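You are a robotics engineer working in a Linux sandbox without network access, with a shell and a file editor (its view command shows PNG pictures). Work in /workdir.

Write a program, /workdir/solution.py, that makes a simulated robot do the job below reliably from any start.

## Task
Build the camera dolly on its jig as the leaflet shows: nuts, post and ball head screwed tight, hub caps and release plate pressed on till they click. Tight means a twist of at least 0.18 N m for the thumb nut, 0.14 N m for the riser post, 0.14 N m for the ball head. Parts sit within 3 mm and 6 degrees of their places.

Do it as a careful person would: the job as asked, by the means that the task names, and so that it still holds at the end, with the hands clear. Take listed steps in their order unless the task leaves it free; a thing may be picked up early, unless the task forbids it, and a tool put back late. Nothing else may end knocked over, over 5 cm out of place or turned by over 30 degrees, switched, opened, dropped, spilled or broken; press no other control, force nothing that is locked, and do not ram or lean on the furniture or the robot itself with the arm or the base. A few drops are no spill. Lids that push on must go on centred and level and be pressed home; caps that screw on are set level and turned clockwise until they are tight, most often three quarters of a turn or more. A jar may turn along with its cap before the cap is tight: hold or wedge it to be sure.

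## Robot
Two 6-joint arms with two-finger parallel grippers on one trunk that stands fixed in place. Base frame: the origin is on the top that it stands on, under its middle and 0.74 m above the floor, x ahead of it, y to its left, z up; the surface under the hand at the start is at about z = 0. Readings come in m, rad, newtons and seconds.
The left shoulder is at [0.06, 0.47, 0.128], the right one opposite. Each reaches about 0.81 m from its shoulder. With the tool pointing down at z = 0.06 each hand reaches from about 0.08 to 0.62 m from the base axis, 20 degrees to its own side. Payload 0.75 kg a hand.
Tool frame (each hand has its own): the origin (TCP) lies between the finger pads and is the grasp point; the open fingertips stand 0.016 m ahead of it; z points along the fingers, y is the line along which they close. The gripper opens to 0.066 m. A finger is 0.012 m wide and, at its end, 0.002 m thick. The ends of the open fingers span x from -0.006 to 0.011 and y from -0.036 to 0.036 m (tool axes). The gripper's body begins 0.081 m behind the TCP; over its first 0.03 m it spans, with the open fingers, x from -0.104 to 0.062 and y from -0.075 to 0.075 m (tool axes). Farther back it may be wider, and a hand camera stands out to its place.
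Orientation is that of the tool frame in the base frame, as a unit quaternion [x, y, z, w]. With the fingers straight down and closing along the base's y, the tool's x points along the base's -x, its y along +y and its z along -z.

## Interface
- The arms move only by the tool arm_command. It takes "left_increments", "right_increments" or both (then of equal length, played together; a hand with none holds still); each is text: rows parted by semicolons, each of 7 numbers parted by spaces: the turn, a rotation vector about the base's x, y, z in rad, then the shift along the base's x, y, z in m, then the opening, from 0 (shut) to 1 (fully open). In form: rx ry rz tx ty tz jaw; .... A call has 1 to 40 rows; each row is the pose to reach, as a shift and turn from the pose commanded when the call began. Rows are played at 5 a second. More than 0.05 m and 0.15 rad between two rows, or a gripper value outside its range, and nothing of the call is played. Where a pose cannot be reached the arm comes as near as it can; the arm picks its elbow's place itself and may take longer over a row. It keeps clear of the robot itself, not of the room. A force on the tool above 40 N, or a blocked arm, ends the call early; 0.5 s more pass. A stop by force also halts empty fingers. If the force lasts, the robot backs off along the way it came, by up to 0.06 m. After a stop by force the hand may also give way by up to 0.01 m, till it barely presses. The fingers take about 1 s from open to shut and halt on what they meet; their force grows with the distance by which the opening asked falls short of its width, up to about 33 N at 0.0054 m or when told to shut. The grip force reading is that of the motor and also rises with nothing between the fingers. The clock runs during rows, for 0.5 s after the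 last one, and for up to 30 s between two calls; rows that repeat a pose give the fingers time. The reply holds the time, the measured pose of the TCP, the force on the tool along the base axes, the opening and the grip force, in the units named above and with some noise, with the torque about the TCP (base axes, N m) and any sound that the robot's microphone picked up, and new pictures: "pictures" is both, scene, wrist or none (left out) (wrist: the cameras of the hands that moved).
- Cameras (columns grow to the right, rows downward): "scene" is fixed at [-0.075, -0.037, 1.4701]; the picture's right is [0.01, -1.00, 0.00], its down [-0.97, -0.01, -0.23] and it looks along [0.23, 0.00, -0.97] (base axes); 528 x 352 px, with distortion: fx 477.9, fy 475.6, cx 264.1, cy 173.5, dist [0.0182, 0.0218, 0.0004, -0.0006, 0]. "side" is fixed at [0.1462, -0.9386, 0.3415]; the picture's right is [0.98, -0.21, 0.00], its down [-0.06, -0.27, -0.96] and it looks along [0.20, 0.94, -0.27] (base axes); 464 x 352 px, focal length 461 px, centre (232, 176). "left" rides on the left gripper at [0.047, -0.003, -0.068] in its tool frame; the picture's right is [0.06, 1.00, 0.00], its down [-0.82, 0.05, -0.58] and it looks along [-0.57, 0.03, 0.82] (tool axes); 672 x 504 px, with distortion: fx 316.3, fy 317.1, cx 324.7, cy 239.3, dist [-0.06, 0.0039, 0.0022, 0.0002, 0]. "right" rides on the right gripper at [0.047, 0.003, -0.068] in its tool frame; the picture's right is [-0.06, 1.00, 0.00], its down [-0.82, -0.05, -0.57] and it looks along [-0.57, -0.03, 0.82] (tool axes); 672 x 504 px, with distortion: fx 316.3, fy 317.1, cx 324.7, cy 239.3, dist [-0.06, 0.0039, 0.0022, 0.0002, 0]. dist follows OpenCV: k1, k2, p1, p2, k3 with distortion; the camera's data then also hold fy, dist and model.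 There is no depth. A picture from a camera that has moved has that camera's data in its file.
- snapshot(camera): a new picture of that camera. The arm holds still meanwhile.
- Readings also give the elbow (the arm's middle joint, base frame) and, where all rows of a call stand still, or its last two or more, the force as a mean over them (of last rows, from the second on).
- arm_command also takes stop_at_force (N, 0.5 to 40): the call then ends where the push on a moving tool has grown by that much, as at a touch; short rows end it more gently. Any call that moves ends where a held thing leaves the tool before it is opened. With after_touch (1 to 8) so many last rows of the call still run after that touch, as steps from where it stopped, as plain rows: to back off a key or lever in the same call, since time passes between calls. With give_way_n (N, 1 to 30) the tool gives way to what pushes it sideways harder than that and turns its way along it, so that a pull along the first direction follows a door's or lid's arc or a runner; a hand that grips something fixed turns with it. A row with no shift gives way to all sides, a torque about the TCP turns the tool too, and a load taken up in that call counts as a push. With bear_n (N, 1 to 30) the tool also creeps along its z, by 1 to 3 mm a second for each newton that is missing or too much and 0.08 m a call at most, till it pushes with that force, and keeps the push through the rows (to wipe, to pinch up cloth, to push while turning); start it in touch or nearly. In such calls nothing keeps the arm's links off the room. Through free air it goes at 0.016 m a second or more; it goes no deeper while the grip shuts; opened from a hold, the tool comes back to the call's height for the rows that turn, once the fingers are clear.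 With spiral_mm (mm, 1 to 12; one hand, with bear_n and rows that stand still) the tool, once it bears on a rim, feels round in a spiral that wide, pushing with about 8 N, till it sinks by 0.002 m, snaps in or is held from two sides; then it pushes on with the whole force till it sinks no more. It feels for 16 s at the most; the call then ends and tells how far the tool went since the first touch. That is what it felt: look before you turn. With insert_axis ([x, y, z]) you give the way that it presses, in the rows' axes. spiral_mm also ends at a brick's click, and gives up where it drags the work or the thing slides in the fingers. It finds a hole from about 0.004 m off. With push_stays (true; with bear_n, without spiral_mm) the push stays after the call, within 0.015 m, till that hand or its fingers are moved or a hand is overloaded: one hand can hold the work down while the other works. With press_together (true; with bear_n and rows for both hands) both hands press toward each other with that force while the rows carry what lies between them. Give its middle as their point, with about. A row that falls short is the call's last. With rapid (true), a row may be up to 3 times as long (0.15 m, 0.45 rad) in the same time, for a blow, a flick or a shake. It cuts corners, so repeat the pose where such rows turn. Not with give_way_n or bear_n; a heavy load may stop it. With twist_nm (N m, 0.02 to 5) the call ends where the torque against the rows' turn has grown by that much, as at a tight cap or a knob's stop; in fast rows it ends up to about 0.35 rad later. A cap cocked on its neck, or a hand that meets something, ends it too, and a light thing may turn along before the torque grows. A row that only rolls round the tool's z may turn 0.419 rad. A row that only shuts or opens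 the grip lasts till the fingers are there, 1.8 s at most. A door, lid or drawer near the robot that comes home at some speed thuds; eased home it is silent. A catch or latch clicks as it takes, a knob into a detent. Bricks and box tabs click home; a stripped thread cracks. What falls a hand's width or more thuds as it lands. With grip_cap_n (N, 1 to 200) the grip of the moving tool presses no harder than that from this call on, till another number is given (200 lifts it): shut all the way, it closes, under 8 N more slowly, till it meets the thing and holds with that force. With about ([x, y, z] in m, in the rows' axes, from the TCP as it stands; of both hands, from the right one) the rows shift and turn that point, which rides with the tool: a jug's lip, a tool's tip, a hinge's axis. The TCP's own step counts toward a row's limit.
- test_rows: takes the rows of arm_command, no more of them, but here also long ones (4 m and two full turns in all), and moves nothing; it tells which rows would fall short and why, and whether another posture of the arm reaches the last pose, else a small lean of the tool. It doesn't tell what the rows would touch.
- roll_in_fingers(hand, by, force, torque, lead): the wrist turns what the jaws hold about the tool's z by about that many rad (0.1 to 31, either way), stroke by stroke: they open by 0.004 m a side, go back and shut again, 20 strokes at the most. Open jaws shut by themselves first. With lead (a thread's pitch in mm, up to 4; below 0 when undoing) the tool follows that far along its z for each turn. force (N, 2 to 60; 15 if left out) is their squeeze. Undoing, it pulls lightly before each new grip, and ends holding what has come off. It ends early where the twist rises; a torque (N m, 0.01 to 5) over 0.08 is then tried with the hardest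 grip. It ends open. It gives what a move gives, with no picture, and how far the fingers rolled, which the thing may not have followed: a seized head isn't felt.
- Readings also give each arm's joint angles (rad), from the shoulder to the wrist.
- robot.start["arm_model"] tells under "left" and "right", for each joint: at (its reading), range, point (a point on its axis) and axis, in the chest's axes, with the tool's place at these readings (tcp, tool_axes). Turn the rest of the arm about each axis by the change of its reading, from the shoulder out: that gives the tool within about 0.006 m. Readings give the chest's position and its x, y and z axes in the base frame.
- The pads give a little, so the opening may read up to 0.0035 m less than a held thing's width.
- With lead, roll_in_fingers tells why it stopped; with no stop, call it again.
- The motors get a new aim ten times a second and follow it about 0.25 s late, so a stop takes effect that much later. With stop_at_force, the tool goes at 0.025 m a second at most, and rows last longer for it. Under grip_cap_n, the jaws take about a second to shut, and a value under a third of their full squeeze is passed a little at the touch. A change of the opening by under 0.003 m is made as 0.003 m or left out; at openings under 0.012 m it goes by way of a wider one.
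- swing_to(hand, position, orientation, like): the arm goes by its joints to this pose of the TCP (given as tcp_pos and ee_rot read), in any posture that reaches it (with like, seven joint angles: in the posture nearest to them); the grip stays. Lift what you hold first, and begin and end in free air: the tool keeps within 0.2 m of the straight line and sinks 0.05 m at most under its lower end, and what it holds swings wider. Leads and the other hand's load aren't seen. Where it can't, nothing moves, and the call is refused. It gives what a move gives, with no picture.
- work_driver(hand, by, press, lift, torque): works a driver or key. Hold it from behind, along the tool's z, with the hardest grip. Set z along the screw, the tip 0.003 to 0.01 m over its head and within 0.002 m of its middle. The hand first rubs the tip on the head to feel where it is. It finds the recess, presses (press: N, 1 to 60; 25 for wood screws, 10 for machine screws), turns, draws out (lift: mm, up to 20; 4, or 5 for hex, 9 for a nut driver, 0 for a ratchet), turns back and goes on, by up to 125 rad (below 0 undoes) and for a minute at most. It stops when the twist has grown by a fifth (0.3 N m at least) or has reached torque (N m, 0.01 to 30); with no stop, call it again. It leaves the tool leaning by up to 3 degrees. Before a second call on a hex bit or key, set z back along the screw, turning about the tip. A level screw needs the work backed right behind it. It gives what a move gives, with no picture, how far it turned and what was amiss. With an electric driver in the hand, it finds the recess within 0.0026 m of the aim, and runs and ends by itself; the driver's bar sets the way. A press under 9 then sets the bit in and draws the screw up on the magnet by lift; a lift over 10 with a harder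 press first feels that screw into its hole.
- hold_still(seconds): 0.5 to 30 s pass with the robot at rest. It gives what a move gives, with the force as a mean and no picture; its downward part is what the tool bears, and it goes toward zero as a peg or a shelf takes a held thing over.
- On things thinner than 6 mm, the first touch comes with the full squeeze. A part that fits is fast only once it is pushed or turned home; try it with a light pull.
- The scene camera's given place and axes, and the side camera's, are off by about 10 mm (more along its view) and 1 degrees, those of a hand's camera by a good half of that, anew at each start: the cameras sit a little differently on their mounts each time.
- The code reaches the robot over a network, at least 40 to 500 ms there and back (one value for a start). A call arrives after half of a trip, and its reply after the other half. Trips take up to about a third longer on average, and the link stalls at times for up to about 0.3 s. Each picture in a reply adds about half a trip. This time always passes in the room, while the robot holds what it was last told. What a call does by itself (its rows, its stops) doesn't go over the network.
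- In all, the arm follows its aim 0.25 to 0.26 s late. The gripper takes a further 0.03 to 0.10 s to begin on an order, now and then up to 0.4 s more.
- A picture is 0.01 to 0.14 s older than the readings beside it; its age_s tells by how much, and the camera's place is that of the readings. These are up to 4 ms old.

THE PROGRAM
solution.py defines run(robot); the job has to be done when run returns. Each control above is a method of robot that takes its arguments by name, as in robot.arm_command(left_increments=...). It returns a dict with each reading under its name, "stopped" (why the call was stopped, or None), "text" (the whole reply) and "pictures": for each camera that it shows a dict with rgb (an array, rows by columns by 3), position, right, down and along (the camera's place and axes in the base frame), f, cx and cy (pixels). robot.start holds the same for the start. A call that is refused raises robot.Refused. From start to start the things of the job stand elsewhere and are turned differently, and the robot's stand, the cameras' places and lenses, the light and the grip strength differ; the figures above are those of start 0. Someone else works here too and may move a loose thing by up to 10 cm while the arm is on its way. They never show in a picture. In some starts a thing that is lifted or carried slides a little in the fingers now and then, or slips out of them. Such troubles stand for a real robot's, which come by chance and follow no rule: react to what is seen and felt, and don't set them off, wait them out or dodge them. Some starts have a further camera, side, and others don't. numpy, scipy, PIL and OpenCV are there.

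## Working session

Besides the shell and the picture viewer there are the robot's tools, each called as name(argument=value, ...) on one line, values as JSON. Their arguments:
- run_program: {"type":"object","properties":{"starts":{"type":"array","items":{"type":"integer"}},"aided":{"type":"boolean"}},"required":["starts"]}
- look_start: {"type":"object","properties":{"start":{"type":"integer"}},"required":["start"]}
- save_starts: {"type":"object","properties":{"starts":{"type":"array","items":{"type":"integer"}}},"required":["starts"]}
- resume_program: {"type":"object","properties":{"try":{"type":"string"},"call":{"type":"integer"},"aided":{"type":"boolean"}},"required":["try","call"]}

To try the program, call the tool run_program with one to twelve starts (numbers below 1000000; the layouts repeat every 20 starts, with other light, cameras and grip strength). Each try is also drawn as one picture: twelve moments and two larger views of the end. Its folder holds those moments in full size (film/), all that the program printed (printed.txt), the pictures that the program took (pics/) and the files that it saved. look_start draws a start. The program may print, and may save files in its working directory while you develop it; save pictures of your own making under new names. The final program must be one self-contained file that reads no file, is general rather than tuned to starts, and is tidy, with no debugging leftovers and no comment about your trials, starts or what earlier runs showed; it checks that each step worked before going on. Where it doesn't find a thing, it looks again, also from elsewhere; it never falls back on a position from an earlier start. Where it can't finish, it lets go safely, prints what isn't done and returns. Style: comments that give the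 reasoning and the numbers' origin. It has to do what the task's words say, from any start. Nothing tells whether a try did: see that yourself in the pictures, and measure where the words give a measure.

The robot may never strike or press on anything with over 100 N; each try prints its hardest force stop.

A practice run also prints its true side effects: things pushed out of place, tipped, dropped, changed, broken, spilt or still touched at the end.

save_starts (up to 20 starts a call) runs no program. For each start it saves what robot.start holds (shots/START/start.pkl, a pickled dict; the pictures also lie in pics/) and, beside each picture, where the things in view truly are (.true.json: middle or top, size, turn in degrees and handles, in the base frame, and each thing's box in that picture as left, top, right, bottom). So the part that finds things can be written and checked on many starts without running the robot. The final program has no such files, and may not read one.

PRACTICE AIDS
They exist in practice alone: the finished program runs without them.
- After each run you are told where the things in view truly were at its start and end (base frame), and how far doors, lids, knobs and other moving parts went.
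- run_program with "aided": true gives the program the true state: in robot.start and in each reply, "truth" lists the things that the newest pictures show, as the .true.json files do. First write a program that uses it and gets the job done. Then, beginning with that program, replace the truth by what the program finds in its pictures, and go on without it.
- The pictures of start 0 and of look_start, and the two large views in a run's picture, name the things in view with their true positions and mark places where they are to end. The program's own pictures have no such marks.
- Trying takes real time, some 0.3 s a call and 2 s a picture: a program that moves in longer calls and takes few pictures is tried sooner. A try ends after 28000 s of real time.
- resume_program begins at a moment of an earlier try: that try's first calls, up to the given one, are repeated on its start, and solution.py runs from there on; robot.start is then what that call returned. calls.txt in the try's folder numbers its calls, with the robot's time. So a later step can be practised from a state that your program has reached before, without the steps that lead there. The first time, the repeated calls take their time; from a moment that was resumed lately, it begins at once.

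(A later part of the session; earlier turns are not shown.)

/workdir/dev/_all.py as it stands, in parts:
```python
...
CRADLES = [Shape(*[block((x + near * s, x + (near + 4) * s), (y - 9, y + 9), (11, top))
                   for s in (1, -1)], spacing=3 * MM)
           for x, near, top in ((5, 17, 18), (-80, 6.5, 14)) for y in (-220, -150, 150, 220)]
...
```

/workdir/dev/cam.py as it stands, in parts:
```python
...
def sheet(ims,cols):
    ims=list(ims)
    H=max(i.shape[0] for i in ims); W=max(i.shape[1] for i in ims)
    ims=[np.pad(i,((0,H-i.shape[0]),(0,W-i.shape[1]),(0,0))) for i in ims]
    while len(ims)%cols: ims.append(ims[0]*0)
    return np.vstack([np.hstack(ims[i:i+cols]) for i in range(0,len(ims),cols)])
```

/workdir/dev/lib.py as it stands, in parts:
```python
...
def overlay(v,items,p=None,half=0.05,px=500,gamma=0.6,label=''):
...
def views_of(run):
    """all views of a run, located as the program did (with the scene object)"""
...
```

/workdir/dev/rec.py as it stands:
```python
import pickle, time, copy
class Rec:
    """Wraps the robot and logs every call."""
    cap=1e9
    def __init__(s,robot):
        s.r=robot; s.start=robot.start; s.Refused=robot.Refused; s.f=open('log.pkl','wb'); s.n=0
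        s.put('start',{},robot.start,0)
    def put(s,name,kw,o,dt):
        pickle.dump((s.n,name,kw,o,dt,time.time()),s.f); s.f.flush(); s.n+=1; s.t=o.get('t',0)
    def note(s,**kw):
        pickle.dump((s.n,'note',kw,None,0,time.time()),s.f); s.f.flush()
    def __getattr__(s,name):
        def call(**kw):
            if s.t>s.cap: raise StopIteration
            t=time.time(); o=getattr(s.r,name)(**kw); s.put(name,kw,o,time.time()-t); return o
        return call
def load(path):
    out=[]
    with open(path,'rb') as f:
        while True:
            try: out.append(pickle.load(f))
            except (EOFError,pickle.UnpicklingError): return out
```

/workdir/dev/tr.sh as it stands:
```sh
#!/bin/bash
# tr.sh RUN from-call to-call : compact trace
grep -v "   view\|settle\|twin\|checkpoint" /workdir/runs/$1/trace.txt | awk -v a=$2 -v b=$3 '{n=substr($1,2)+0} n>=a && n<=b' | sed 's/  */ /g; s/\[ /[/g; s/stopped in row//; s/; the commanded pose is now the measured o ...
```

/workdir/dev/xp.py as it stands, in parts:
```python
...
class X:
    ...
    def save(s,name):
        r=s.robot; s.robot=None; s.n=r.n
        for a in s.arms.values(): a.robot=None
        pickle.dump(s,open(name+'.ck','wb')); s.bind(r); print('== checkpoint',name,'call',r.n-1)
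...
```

```bash
cd /workdir; for r in 015_start0 015_start6 015_start18 016_start3 016_start10 016_start14 016_start2; do echo "== $r"; dev/tr.sh $r 0 2000 130 | awk '/plan wheel/{p=1} /plan hub|plan riser/{p=0} p' | grep "plan\|pushed\|stirred\|TROUBLE\|inspect\| grip \|track axle" ; done
```

```text
== 015_start0
== 015_start6
== 015_start18
== 016_start3
[72 239] plan wheel 0 1.0 left pick 0.2 slack 5.0 tilt 15 [4.98 150.24 36.8] None
[81 280] grip [-0.35 0.3 -0.69 4.86 10.86 5.43]
[81 280] track axle 0.66 0.66 [-0.07 -0.95 0.03 0.56 0.01 4.76] tilt 0.9
[82 282] pushed [-0.8 -0.11 28.08] [0.81 28.08 7.78] [-5.1 7.0 0.3]
[83 285] pushed [-1.19 -0.01 0.14] [1.19 0.14 4.36] [-9.3 13.5 1.2]
[85 289] track axle 0.73 0.73 [0.13 0.83 0.02 1.25 0.39 5.49] tilt 1.0
[85 289] inspect wheel [0.87 0.87 0.73] False
[85 289] plan wheel 0 1.3 right pick 0.3 slack 5.0 tilt 15 [4.97 -149.93 36.86] None
[93 324] grip [-0.97 0.17 0.29 -17.55 -28.5 -9.26]
[93 324] track axle 0.62 0.62 [-0.1 -0.2 -0.11 1.75 0.15 -1.46] tilt 1.1
[94 326] pushed [1.01 -0.55 28.49] [1.15 28.49 3.58] [-7.0 -4.0 -1.5]
[95 329] pushed [1.48 -1.31 0.0] [1.98 0.0 3.09] [-7.2 -9.8 1.2]
[97 333] track axle 0.73 0.73 [0.38 0.69 -0.13 1.18 -0.01 -0.03] tilt 1.0
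[97 333] inspect wheel [1.73 0.17 0.39] False
== 016_start10
[121 274] plan wheel 0 1.0 left pick 0.2 slack 5.0 tilt 15 [4.92 150.32 36.81] None
[126 290] grip [0.2 0.15 0.76 -7.51 13.64 3.59]
[126 290] track axle 0.63 0.63 [0.16 1.28 0.14 -10.17 -4.0 -7.75] tilt 0.6
[127 292] pushed [0.15 0.1 50.63] [0.1 28.63 8.31] [-1.9 7.5 -1.3]
[128 295] pushed [0.28 -0.81 21.39] [0.73 -0.61 9.56] [-2.3 11.0 -1.0]
[130 299] track axle 0.61 0.61 [0.63 -2.19 0.36 -1.89 1.92 15.81] tilt 0.5
[130 299] inspect wheel [0.14 -0.81 1.89] False
[130 299] plan wheel 0 1.0 right pick 0.2 slack 5.0 tilt 15 [5.0 -149.95 36.85] None
[137 328] grip [0.5 0.02 2.61 4.14 5.47 3.69]
[137 328] track axle 0.59 0.65 [-0.55 0.91 -1.14 31.11 1.95 7.87] tilt 2.2
[138 330] pushed [0.36 1.64 32.3] [1.67 32.3 14.34] [-4.5 -19.7 3.0]
[139 334] stirred [2.78 1.97 31.84] [3.4 31.84 14.63] [1.6 -0.8 -1.8]
[140 338] stirred [3.99 2.22 31.92] [4.57 31.92 18.24] [4.0 -0.1 -0.5]
[142 340] grip [0.21 0.09 2.96 7.82 5.66 4.21]
[142 340] track axle 0.57 0.66 [-0.03 2.58 -0.95 30.87 1.69 -14.37] tilt 4.0
[143 343] pushed [2.02 1.41 34.03] [2.46 34.03 17.02] [-5.7 -20.9 3.1]
[144 347] stirred [3.55 2.65 34.02] [4.43 34.02 14.5] [2.8 -0.9 -0.9]
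[145 350] stirred [3.36 2.37 33.9] [4.12 33.9 15.89] [2.4 -2.1 -1.1]
[147 353] grip [0.11 0.14 2.99 9.87 5.69 4.62]
[147 353] track axle 0.65 0.65 [0.11 0.21 -0.03 2.08 -0.01 -0.96] tilt 4.1
[148 355] pushed [2.12 2.27 34.28] [3.1 34.28 20.12] [-5.1 -19.4 3.1]
[149 359] stirred [2.57 1.98 33.97] [3.24 33.97 14.59] [2.3 -4.5 1.5]
[150 363] stirred [3.84 2.65 34.07] [4.67 34.07 17.52] [3.5 -2.4 -0.6]
[150 363] TROUBLE the wheel does not go on
[153 368] plan wheel 0 -1.8 right pick 0.2 slack 5.0 tilt 12 [-67.64 -76.2 39.33] None
[158 383] grip [1.22 0.02 1.31 -1.0 14.31 2.8]
[158 383] track axle 0.49 0.74 [0.27 -0.54 2.05 -39.77 -6.68 1.9] tilt 1.8
[159 386] pushed [-2.02 -0.02 47.89] [2.09 25.89 7.58] [-2.6 -8.7 0.1]
[160 388] pushed [-2.11 0.23 22.86] [1.78 0.87 16.03] [-5.1 -17.9 0.5]
[162 392] track axle 0.74 0.74 [-0.01 -0.56 -0.04 -0.48 -3.03 -0.52] tilt 1.8
[162 392] inspect wheel [1.53 0.8 1.49] False
== 016_start14
[106 306] plan wheel 0 1.0 left pick 0.2 slack 5.0 tilt 15 [4.94 150.24 36.81] None
[111 324] grip [0.73 0.25 0.39 -1.64 15.98 2.55]
[111 324] track axle 0.46 0.57 [-0.84 -2.52 1.28 -16.79 14.42 -3.13] tilt 0.2
[112 327] pushed [-0.8 -0.61 50.21] [1.02 28.21 2.07] [-2.2 7.4 0.0]
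[113 330] pushed [-1.3 0.09 21.86] [1.09 -0.14 11.04] [-3.5 13.2 -0.1]
[115 334] track axle 0.75 0.75 [0.29 -0.12 -0.29 -2.01 2.71 7.27] tilt 0.3
[115 334] inspect wheel [1.02 -0.52 1.03] False
[115 334] plan wheel 0 0.8 right pick 0.3 slack 5.0 tilt 15 [4.95 -220.08 37.09] None
[121 352] grip [-0.69 0.21 -0.44 2.98 -1.31 -2.69]
[121 352] track axle 0.64 0.64 [-0.27 0.4 0.06 2.09 1.44 -19.41] tilt 0.3
[122 354] pushed [0.57 0.31 50.78] [0.56 28.78 5.62] [-3.1 -9.0 -0.7]
[123 357] pushed [0.58 0.17 20.83] [0.45 -1.17 8.57] [-3.0 -12.6 -0.5]
[125 360] track axle 0.71 0.71 [0.68 0.94 0.11 0.29 -5.57 -13.51] tilt 0.3
[125 360] inspect wheel [0.43 -0.91 0.2] False
== 016_start2
```

```bash
cd /workdir; cat > dev/spd.py <<'E'
from rec import load
import sys,glob
for r in sys.argv[1:]:
    log=[l for l in load(glob.glob('/workdir/runs/'+r+'/log.pkl')[0]) if l[3] is not None]
    print(r,'calls',len(log),'sim %.0f'%log[-1][3]['t'],'real %.0f'%(log[-1][5]-log[0][5]),'in calls %.0f'%sum(l[4] for l in log))
E
cd dev; python spd.py 014_start0 015_start0 015_start18 016_start0 016_start3 016_start15 016_start22 016_start11 016_start18; cd ..; dev/tr.sh 016_start3 36 400 150 | grep -v "stroke\|regrip\|   w \|tighten\| w 2" | awk '/plan hub/{p=1} p' | head -60
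```

```text
014_start0 calls 173 sim 222 real 695 in calls 695
015_start0 calls 228 sim 470 real 2159 in calls 2119
015_start18 calls 258 sim 513 real 2794 in calls 2754
016_start0 calls 182 sim 501 real 2571 in calls 2456
016_start3 calls 141 sim 480 real 2139 in calls 1983
016_start15 calls 168 sim 490 real 2226 in calls 2042
016_start22 calls 178 sim 501 real 2119 in calls 2038
016_start11 calls 110 sim 505 real 1729 in calls 1605
016_start18 calls 182 sim 503 real 2286 in calls 2172
[97 333] plan hub cap 0 6.7 left pick 2.5 slack 5.0 tilt 15 [-80.0 150.34 19.06] None
[99 341] track hub cap 0.84 0.84 [-0.05 -0.08 0.11 1.63 4.22 0.36] tilt 89.9
[101 345] TROUBLE the fingers closed to 22 mm on a hub cap
[104 351] plan hub cap 0 8.9 left pick 2.7 slack 5.0 tilt 15 [-79.9 150.18 19.23] None
[105 355] track hub cap 0.83 0.83 [-0.14 0.11 -0.1 6.32 8.21 2.45] tilt 90.0
[107 359] TROUBLE the fingers closed to 22 mm on a hub cap
[110 364] plan hub cap 0 9.2 left pick 3.9 slack 5.0 tilt 30 [-79.87 220.41 19.12] None
[111 372] track hub cap 0.71 0.71 [-0.13 0.01 0.04 1.47 8.72 2.88] tilt 90.0
[113 376] TROUBLE the fingers closed to 22 mm on a hub cap
[116 382] plan hub cap 0 11.0 left pick 2.8 slack 5.0 tilt 15 [-79.85 150.21 19.31] None
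[117 390] track hub cap 0.84 0.84 [-0.13 0.07 -0.18 7.11 5.54 3.64] tilt 89.9
[119 394] TROUBLE the fingers closed to 22 mm on a hub cap
[122 399] plan hub cap 0 11.3 left pick 4.0 slack 5.0 tilt 30 [-79.84 220.46 19.19] None
[123 409] track hub cap 0.7 0.71 [-0.29 15.14 0.23 3006.87 20.14 -19.24] tilt 82.1
[123 409] plan hub cap 0 9.0 left pick 3.1 slack 5.0 tilt 37 [-80.01 219.68 20.56] None
[124 419] track hub cap 0.63 0.67 [0.1 -15.18 -0.3 -3003.32 -21.2 -14.3] tilt 90.0
[124 419] plan hub cap 0 11.3 left pick 4.0 slack 5.0 tilt 30 [-80.02 220.42 19.16] None
[125 430] track hub cap 0.74 0.75 [0.11 15.2 0.37 3008.93 -18.06 -18.28] tilt 82.4
[125 430] plan hub cap 0 9.0 left pick 3.0 slack 5.0 tilt 37 [-79.99 219.7 20.59] None
[127 441] track hub cap 0.63 0.68 [-0.05 -15.25 -0.37 -3008.88 5.36 -19.41] tilt 90.0
[127 441] plan hub cap 0 11.4 left pick 4.0 slack 5.0 tilt 30 [-80.0 220.38 19.16] None
[129 453] track hub cap 0.74 0.74 [-0.01 0.03 -0.0 0.54 6.37 1.07] tilt 90.0
[131 457] TROUBLE the fingers closed to 22 mm on a hub cap
[134 462] plan hub cap 0 13.3 left pick 3.1 slack 5.0 tilt 15 [-79.66 150.0 19.21] None
[135 470] track hub cap 0.81 0.81 [-0.36 0.3 -0.06 4.74 7.26 1.45] tilt 89.9
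[137 474] TROUBLE the fingers closed to 22 mm on a hub cap
[140 480] Traceback (most recent call last):
```

```bash
cd /workdir; dev/tr.sh 016_start3 97 140 150 | grep grabbed;  dev/tr.sh 016_start10 160 400 150 | head -40; dev/tr.sh 016_start14 125 400 150 | head -60
```

```text
[101 345] grabbed w 22.4 of 16.3 [0.08 -0.15 -0.45 -6.94 -8.19 -2.03] [2.7 -2.3 -0.4]
[107 359] grabbed w 22.4 of 16.3 [0.12 -0.42 -0.7 -6.27 -8.79 -0.78] [2.7 -2.8 -0.4]
[113 376] grabbed w 22.4 of 16.3 [0.18 -0.25 -0.07 -4.37 -4.36 -3.85] [1.1 0.1 0.8]
[119 394] grabbed w 22.4 of 16.3 [0.33 0.46 -0.8 -3.34 -5.25 -3.47] [3.0 -1.8 -0.2]
[131 457] grabbed w 22.4 of 16.3 [0.5 -0.52 0.42 -8.91 -5.15 -1.38] [2.5 -2.0 0.2]
[137 474] grabbed w 22.4 of 16.3 [0.13 -0.19 -0.62 -7.48 -5.78 -2.17] [0.7 -2.1 -0.2]
[160 388] pushed [-2.11 0.23 22.86] [1.78 0.87 16.03] [-5.1 -17.9 0.5]
[162 392] deck 0.52 374 [0.09 0.2 -0.03 -0.18 0.21 -19.89]
[162 392] track axle 0.74 0.74 [-0.01 -0.56 -0.04 -0.48 -3.03 -0.52] tilt 1.8
[162 392] track wheel 0.87 0.87 [-0.87 -0.58 -0.14 -9.63 1.45 -3.85] tilt 89.6
[162 392] inspect wheel [1.53 0.8 1.49] False
[162 392] plan hub cap 0 3.0 left pick 2.5 slack 5.0 tilt 15 [-79.98 150.34 19.01] None
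[164 404] track hub cap 0.84 0.84 [0.08 -0.39 0.11 5.74 23.65 16.85] tilt 89.9
[166 407] grabbed w 15.1 of 16.3 [-0.38 -0.71 0.25 -3.09 -2.0 -5.04] [-0.1 1.3 -0.3]
[168 411] track hub cap 0.64 0.64 [-0.34 -0.83 -0.56 -15.15 -0.0 -2.73] tilt 89.2
[168 411] grip [-0.29 0.29 0.96 -0.32 15.15 2.69]
[168 411] deck first 0.33 other 0.45
[168 411] deck 0.33 102 [0.09 0.42 0.0 0.01 -0.02 -31.28]
[168 411] track axle 0.57 0.57 [-0.02 -1.44 -0.03 0.32 -0.05 4.53] tilt 1.8
[169 414] pushed [-1.06 -0.53 7.84] [1.19 7.84 4.22] [-3.6 8.1 -0.9]
[170 415] pushed [-1.54 -1.15 1.22] [1.92 1.22 3.26] [-3.3 6.3 -1.6]
[172 426] braced [4.44 -1.94 -1.8 -7.36 -2.27 -1.87] [-3.7 -20.2 3.9]
[173 427] press [-65.52 75.27 62.49] [-3.6 13.2 -0.5] False w 15.1
[174 429] press [-65.38 75.18 62.39] [-5.7 18.4 1.1] False w 15.1
[175 430] press [-65.41 75.1 62.18] [-6.4 22.2 3.2] False w 15.1
[176 431] press [-65.52 74.82 62.07] [-8.4 27.7 7.5] False w 15.1
[177 432] press [-65.44 74.45 61.82] [-10.1 32.2 9.4] False w 15.1
[178 434] brace [-62.72 -74.5 52.86] [-1.9 -26.4 6.5]
[179 435] ['heard: snap']
[179 435] press [-65.63 73.43 61.74] [-11.3 32.2 9.2] True w 15.1
[183 441] deck 0.55 302 [0.44 0.75 -0.01 -0.13 -0.05 -26.37]
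[183 441] track axle 0.52 0.52 [-0.16 0.54 -0.17 -0.99 2.96 -5.57] tilt 1.8
[183 441] track hub cap 0.64 0.64 [-0.07 0.61 0.31 -20.96 4.78 5.83] tilt 87.1
[183 441] inspect hub cap [2.64 1.0 1.21] True
[186 451] deck 0.53 925 [0.32 0.81 -0.09 -1.2 0.09 -25.59]
[186 451] track axle 0.61 0.61 [0.32 0.42 -0.26 -5.58 -2.6 10.33] tilt 1.4
[186 451] track hub cap 0.77 0.77 [0.04 -0.46 1.19 -39.48 4.55 -5.67] tilt 89.3
[186 451] inspect hub cap [0.83 0.07 1.01] True
[186 451] plan hub cap 0 7.3 right pick 2.4 slack 5.0 tilt 15 [-79.96 -150.07 19.13] None
[188 461] track hub cap 0.83 0.83 [0.07 0.09 0.04 -0.44 3.32 0.26] tilt 90.0
[190 464] grabbed w 15.1 of 16.3 [-0.02 -0.4 -0.04 -1.91 -1.37 2.23] [-0.3 -0.5 -0.2]
[192 469] track hub cap 0.7 0.7 [0.07 -0.52 0.59 3.3 1.95 -4.29] tilt 91.7
[192 469] grip [0.01 0.03 -0.61 0.68 3.27 4.69]
[192 469] deck first 0.0 other 0.33
[192 469] deck 0.33 4 [-0.0 -1.89 0.01 -1.48 -0.68 36.11]
[192 469] track axle 0.13 0.25 [1.28 -4.65 -0.35 4.34 4.64 -62.49] tilt 1.6
[125 360] deck 0.54 233 [-0.96 -0.17 0.03 0.46 0.06 7.82]
[125 360] track axle 0.71 0.71 [0.68 0.94 0.11 0.29 -5.57 -13.51] tilt 0.3
[125 360] track wheel 0.86 0.86 [-0.55 0.24 -0.12 10.11 0.37 1.98] tilt 90.0
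[125 360] inspect wheel [0.43 -0.91 0.2] False
[125 360] plan hub cap 0 3.8 left pick 2.6 slack 5.0 tilt 15 [-79.97 220.48 19.19] None
[127 373] track hub cap 0.83 0.83 [-0.08 -0.18 0.01 -0.5 0.48 -0.63] tilt 89.9
[129 377] grabbed w 15.1 of 16.3 [-0.2 -0.22 0.01 -4.21 -5.66 -8.24] [-0.1 -1.3 -0.3]
[131 381] track hub cap 0.6 0.6 [-0.23 0.02 0.7 1.19 -1.12 -7.75] tilt 90.3
[131 381] grip [-0.03 0.13 -0.74 -1.01 -1.19 7.77]
[131 381] deck first 0.0 other 0.12
[131 381] deck 0.0 0 [-0.96 -0.17 0.0 -0.0 -0.0 7.82]
[131 381] track axle 0.58 0.58 [-0.02 0.13 0.01 0.29 -0.02 0.81] tilt 0.2
[132 385] pushed [-0.9 -0.13 5.21] [0.91 5.21 7.6] [-1.8 5.6 -0.2]
[133 386] pushed [-0.61 -0.17 2.05] [0.63 2.05 5.35] [-4.7 9.8 1.4]
[135 397] braced [0.14 -0.97 -2.08 1.11 6.99 -4.16] [-3.2 -10.3 2.4]
[136 398] press [-66.2 73.16 60.43] [-6.3 16.2 4.8] False w 15.1
[137 399] press [-66.01 73.16 60.68] [-7.1 21.4 7.0] False w 15.1
[138 401] brace [-67.9 -75.09 52.2] [-2.6 -15.0 0.8]
[139 402] press [-65.99 73.0 60.64] [-8.1 26.0 9.3] False w 15.1
[140 403] brace [-67.03 -75.2 50.52] [-2.5 -18.4 1.0]
[141 405] press [-66.1 72.51 60.4] [-11.1 31.9 12.1] False w 15.1
[142 406] brace [-66.08 -75.29 49.7] [-5.1 -27.8 4.0]
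[143 408] press [-65.96 72.55 60.31] [-11.5 35.0 13.5] False w 15.1
[144 409] stop  3 (left hand): the force on the tool passed its limit at 40 N (the readings are from after the stop)
[145 410] press [-65.92 72.79 60.51] [-0.8 1.5 -0.2] False w 15.1
[149 416] deck 0.62 290 [0.94 -0.86 -0.0 -0.17 -0.03 11.87]
[149 416] track axle 0.58 0.64 [-0.67 3.51 0.22 -8.65 -12.55 17.63] tilt 1.1
[149 416] track hub cap 0.8 0.8 [-0.34 0.61 0.46 14.43 1.05 7.05] tilt 87.5
[149 416] inspect hub cap [1.26 -0.52 3.33] False
[149 416] TROUBLE the hub cap did not click
[149 416] plan hub cap 0 -2.1 left pick 0.4 slack 5.0 tilt 12 [-66.63 67.32 50.53] None
[151 421] track hub cap 0.78 0.78 [0.03 0.07 0.26 11.87 2.07 5.55] tilt 86.8
[153 425] grabbed w 15.1 of 16.3 [0.39 0.35 -0.16 -0.88 -1.63 -3.98] [-0.3 0.8 -0.2]
[155 430] braced [3.06 -8.75 -4.63 -11.27 -4.99 1.77] [-1.6 -5.2 1.5]
[156 432] press [-66.28 73.48 63.06] [-1.7 4.8 0.4] False w 15.1
[157 433] press [-66.29 72.9 64.14] [-3.9 10.6 -1.3] False w 15.1
[158 435] press [-66.29 72.84 63.98] [-5.3 13.6 -0.8] False w 15.1
[159 436] brace [-62.89 -79.05 52.38] [-2.7 -5.0 1.4]
[160 437] press [-66.29 72.93 63.1] [-6.2 19.6 -1.4] False w 15.1
[161 439] brace [-63.08 -76.59 52.47] [-3.3 -5.0 1.6]
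[162 440] press [-66.31 72.74 62.64] [-8.2 22.4 1.0] False w 15.1
[163 442] brace [-62.34 -76.13 51.85] [-3.5 -8.3 0.9]
[164 443] ['heard: snap']
[164 443] press [-66.43 71.49 62.75] [-9.7 26.1 2.6] True w 15.1
[168 449] deck 0.69 286 [1.0 -0.74 -0.0 -0.06 -0.19 13.72]
[168 449] track axle 0.63 0.63 [-0.06 -0.39 -0.12 -0.81 0.03 0.97] tilt 1.2
[168 449] track hub cap 0.59 0.59 [-0.23 0.84 -1.25 -23.1 0.58 14.69] tilt 86.7
[168 449] inspect hub cap [0.7 -1.14 4.06] True
[168 449] TROUBLE there is no way to take a hub cap to its place
[168 449] TROUBLE there is no way to take a hub cap to its place
[168 449] TROUBLE there is no way to take a hub cap to its place
[168 449] TROUBLE there is no way to take a hub cap to its place
[168 449] TROUBLE there is no way to take a hub cap to its place
[168 449] TROUBLE there is no way to take a hub cap to its place
[168 449] Traceback (most recent call last):
```

```bash
cd /workdir/dev; cat > c1.py <<'E'
from lib import *
s,V=views_of('016_start3')
print(sorted(k for k in V if not isinstance(k,str)))
ims=[]
for n in (99,103,105,111,123,124):
    if n not in V: continue
    v=V[n]; y=0.150 if n<110 else 0.22
    c=CRADLES[4+(2 if n<110 else 3)]
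    ims.append(overlay(v,[(c,np.eye(4))],[-0.08,y,0.016],0.025,500,0.6,str(n)))
save('a',sheet(ims,3))
E
python c1.py
```

```text
[5, 6, 7, 8, 9, 10, 11, 12, 13, 14, 15, 16, 17, 21, 25, 26, 30, 72, 76, 81, 85, 88, 93, 97, 99, 104, 105, 110, 111, 116, 117, 122, 123, 124, 125, 127, 129, 134, 135, 140]
```

View /workdir/v/a.png

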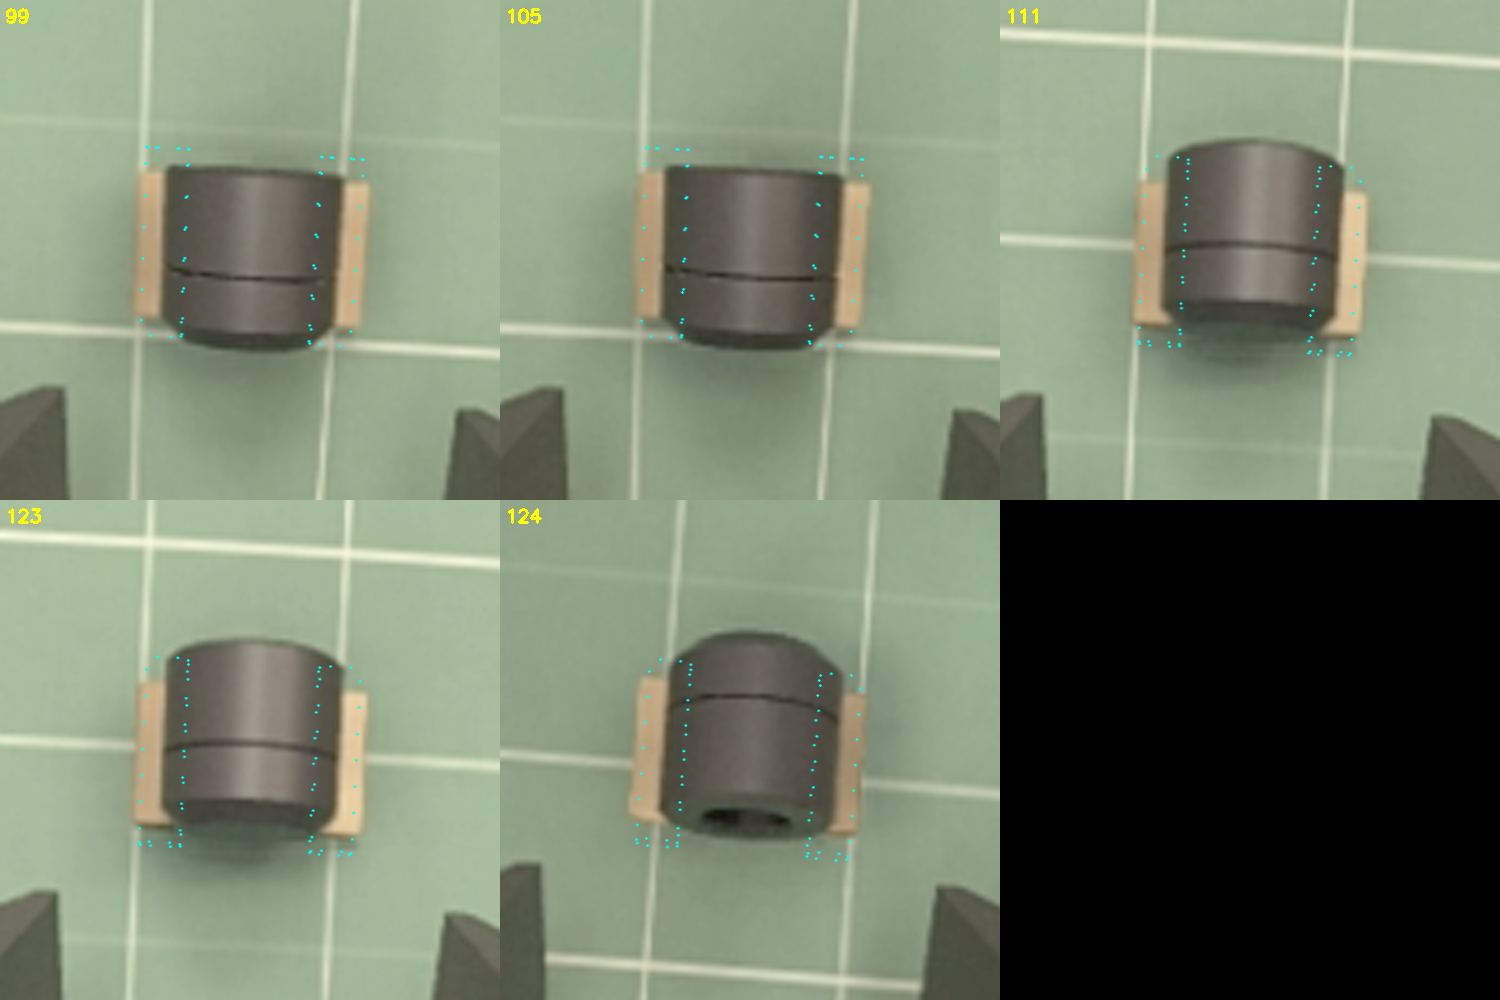

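```bash
cd /workdir; dev/tr.sh 016_start2 22 175 140 | grep -v "deck\| grip " | head -120
```

```text
[22 118] pushed [-1.28 -0.91 26.56] [1.57 26.56 4.01] [1.3 -1.5 14.6]
[23 122] stirred [0.03 -0.39 22.42] [0.39 22.42 1.96] [4.5 -7.5 -0.6]
[24 125] pushed [-1.07 -0.51 2.93] [1.18 2.93 3.5] [-2.3 4.8 12.5]
[25 128] stirred [-1.24 -0.55 2.93] [1.35 2.93 3.82] [3.4 -4.5 3.4]
[26 132] stirred [-0.39 0.41 0.33] [0.57 0.33 10.08] [5.7 -9.1 1.7]
[28 136] track axle 0.75 0.75 [0.03 -0.15 -0.64 13.03 8.01 0.56] tilt 0.4
[28 136] inspect axle [0.34 -0.32 0.3] False
[28 136] plan thumb nut 1 8.6 left pick 1.7 slack 5.0 tilt 45 [28.06 414.28 14.4] [-118.0 55.0 11.0]
[30 150] track thumb nut 0.68 0.68 [0.12 1.04 -0.04 -1.14 -23.96 6.76] tilt 90.1
[33 155] grabbed w 26.4 of 28.0 [-0.43 -0.29 0.87 -7.21 8.05 -0.24] [1.1 -0.2 0.4]
[35 164] track thumb nut 0.65 0.65 [1.54 -0.19 -0.35 2.11 -4.27 -1.89] tilt 0.4
[36 167] down [1.02 0.57 -0.32 0.77 -6.77 0.79] [-0.8 0.6 3.4]
[38 170] track thumb nut 0.68 0.68 [0.75 0.53 -0.08 -0.21 2.03 -45.61] tilt 0.1
[38 170] plan thumb nut 0 -2.3 left pick 0.0 slack 5.0 tilt 0 [-117.24 55.53 17.92] None
[39 175] track thumb nut 0.73 0.73 [-0.41 -0.07 0.06 0.57 -2.65 25.53] tilt 0.0
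[43 181] grabbed w 26.4 of 28.0 [-1.06 -0.03 0.92 5.56 -2.45 -2.41] [-1.5 4.0 -0.1]
[45 188] track thumb nut 0.77 0.77 [0.06 1.09 -0.91 30.83 -10.83 9.74] tilt 1.4
[46 191] pushed [1.2 0.2 10.19] [1.22 10.19 2.38] [2.6 -5.2 13.7]
[47 195] stirred [0.17 -1.1 10.08] [1.12 10.08 8.67] [5.2 -11.9 2.2]
[48 198] stirred [-0.55 0.49 8.88] [0.74 8.88 4.81] [3.4 -7.6 -0.3]
[49 200] pushed [-0.34 0.85 4.88] [0.91 4.88 3.3] [2.7 -4.6 13.3]
[51 204] stroke -2.43 to 2.94 twist 0.03 out 4.0 False [-3.0 7.1 -0.6] w 26.8
[54 210] regrip friction -0.01 [-0.4 0.78 1.61 -3.5 0.96 3.67] [-6.0 10.7 -1.9] bend 0.69
[55 212] w 27.6 [-0.4 0.81 0.53] [2.0 -4.8 -0.8] 0.01
[56 215] stroke -2.96 to 2.94 twist 0.04 out 3.1 False [1.4 -2.7 0.2] w 27.2
[58 220] regrip friction 0.0 [-0.47 1.2 2.09 -1.93 3.33 -20.57] [-0.9 1.1 -0.9] bend 0.69
[59 222] w 27.6 [0.19 1.25 3.78] [-0.1 1.1 1.3] -0.0
[60 226] stroke -2.93 to 2.94 twist 0.03 out 2.1 False [4.3 -7.8 1.9] w 27.6
[62 231] regrip friction 0.03 [-0.09 1.69 2.37 -1.9 2.98 -17.76] [2.4 -7.1 -0.2] bend 0.69
[63 233] w 27.6 [-0.31 2.11 1.47] [3.0 -7.5 0.6] -0.05
[64 237] stroke -2.93 to 2.94 twist 0.07 out 1.2 False [-2.4 5.0 -0.4] w 27.6
[67 243] regrip friction 0.01 [-0.31 -0.42 1.58 -5.92 3.7 -7.18] [-3.9 9.8 -0.6] bend 0.69
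[68 244] w 27.2 [0.12 -0.41 2.62] [0.7 -0.3 0.2] 0.0
[69 248] stroke -2.94 to 2.94 twist 0.04 out 0.3 False [-1.0 0.8 -1.6] w 26.8
[72 254] regrip friction -0.0 [-0.21 -0.1 0.62 1.49 3.51 -16.21] [-4.0 9.1 -0.7] bend 0.68
[73 256] w 27.2 [-0.11 0.29 1.6] [4.3 -9.8 6.0] -0.05
[74 260] stroke -2.94 to 2.94 twist 0.06 out 0.0 False [0.7 0.5 0.3] w 26.8
[77 266] regrip friction 0.01 [-0.13 0.42 -0.34 6.98 11.63 -12.92] [-3.1 6.3 -0.1] bend 0.67
[78 267] w 27.6 [0.95 -0.47 3.14] [-5.7 11.9 0.1] 0.03
[79 270] stop  11 (left hand): the torque grew by the amount asked
[80 271] stroke -2.94 to 0.39 twist 0.07 out 0.0 True [1.3 -3.1 -2.0] w 27.2
[83 276] regrip friction 0.04 [-0.33 -0.39 2.05 8.9 10.22 -13.89] [-1.7 5.4 0.2] bend 0.66
[84 278] w 26.8 [0.11 -0.58 2.05] [2.3 -5.3 0.1] -0.02
[85 278] tighten -2.920 lag 0.006 twist 0.07
[86 279] tighten -2.901 lag 0.005 twist 0.06
[87 280] tighten -2.882 lag 0.005 twist 0.07
[88 281] tighten -2.869 lag 0.011 twist 0.06
[89 282] tighten -2.848 lag 0.009 twist 0.12
[90 283] tighten -2.836 lag 0.011 twist 0.09
[91 284] tighten -2.817 lag 0.009 twist 0.13
[92 285] tighten -2.805 lag 0.011 twist 0.1
[93 285] tighten -2.787 lag 0.009 twist 0.12
[94 286] tighten -2.777 lag 0.013 twist 0.13
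[95 287] tighten -2.761 lag 0.011 twist 0.09
[96 288] tighten -2.747 lag 0.013 twist 0.16
[97 289] tighten -2.737 lag 0.015 twist 0.17
[98 290] tighten -2.721 lag 0.011 twist 0.18
[99 291] tighten -2.717 lag 0.019 twist 0.14
[100 292] tighten -2.697 lag 0.012 twist 0.14
[101 292] tighten -2.684 lag 0.012 twist 0.17
[102 293] tighten -2.665 lag 0.005 twist 0.09
[103 294] tighten -2.656 lag 0.013 twist 0.09
[104 295] tighten -2.646 lag 0.019 twist 0.17
[106 299] stop  6 (left hand): the torque grew by the amount asked
[107 300] stroke -2.63 to -0.83 twist 0.02 out 0.0 True [-3.4 7.4 -3.6] w 0.0
[114 310] regrip friction 0.52 [-24.65 -13.54 8.83 -49.92 43.58 -73.15] [-5.6 -15.1 9.8] bend 0.69
[115 311] w 0.0 [-23.94 -13.5 7.52] [1.4 -5.3 -0.4] 0.02
[120 317] regrip friction 0.52 [-24.82 -13.52 8.51 -71.78 84.75 -94.24] [-8.4 -9.6 10.2] bend 0.7
[121 318] w 0.0 [-24.84 -14.94 8.32] [0.3 -1.2 -1.0] -0.01
[126 324] regrip friction 0.52 [-22.42 -13.9 8.8 -78.68 96.74 -103.1] [-6.3 -14.7 11.0] bend 0.68
[127 325] w 0.0 [-20.52 -13.38 8.99] [0.3 1.0 -0.8] -0.02
[129 329] TROUBLE the thumb nut cannot be gripped on its stud
[129 329] plan thumb nut 0 -2.2 right pick 0.0 slack 5.0 tilt 0 [-67.84 -1.25 64.52] None
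[132 342] track thumb nut 0.75 0.75 [-0.07 3.95 1.22 189.24 -13.36 33.81] tilt 10.9
[132 342] plan thumb nut 0 -2.1 right pick 0.1 slack 5.0 tilt 11 [-67.99 1.38 65.62] None
[133 345] track thumb nut 0.7 0.7 [0.13 -0.1 -1.26 -52.82 4.8 -7.65] tilt 7.8
[135 348] grabbed w 27.2 of 28.0 [-0.37 0.57 0.14 11.07 -7.26 3.53] [5.5 4.0 2.2]
[137 355] track thumb nut 0.37 0.37 [-0.72 -0.57 -1.88 23.57 -72.14 5.96] tilt 3.6
[137 355] TROUBLE the thumb nut in the fingers cannot be made out
[140 368] track thumb nut 0.75 0.75 [0.97 0.45 -2.36 -13.1 64.54 1.48] tilt 3.7
[140 368] TROUBLE something lies where a part was to be set down
[142 372] track thumb nut 0.77 0.77 [-0.38 -0.21 0.26 -11.87 58.35 5.17] tilt 7.1
[142 372] TROUBLE something lies where a part was to be set down
[144 377] track thumb nut 0.79 0.79 [-0.33 -0.11 0.42 -0.61 11.47 -1.21] tilt 7.6
[144 377] TROUBLE something lies where a part was to be set down
[146 382] track thumb nut 0.78 0.78 [0.08 -0.09 -0.08 -2.5 2.29 0.95] tilt 7.6
[146 382] TROUBLE something lies where a part was to be set down
[148 388] track thumb nut 0.43 0.72 [-2.18 -2.23 1.28 -334.19 313.88 -82.36] tilt 32.6
[148 388] Traceback (most recent call last):
```

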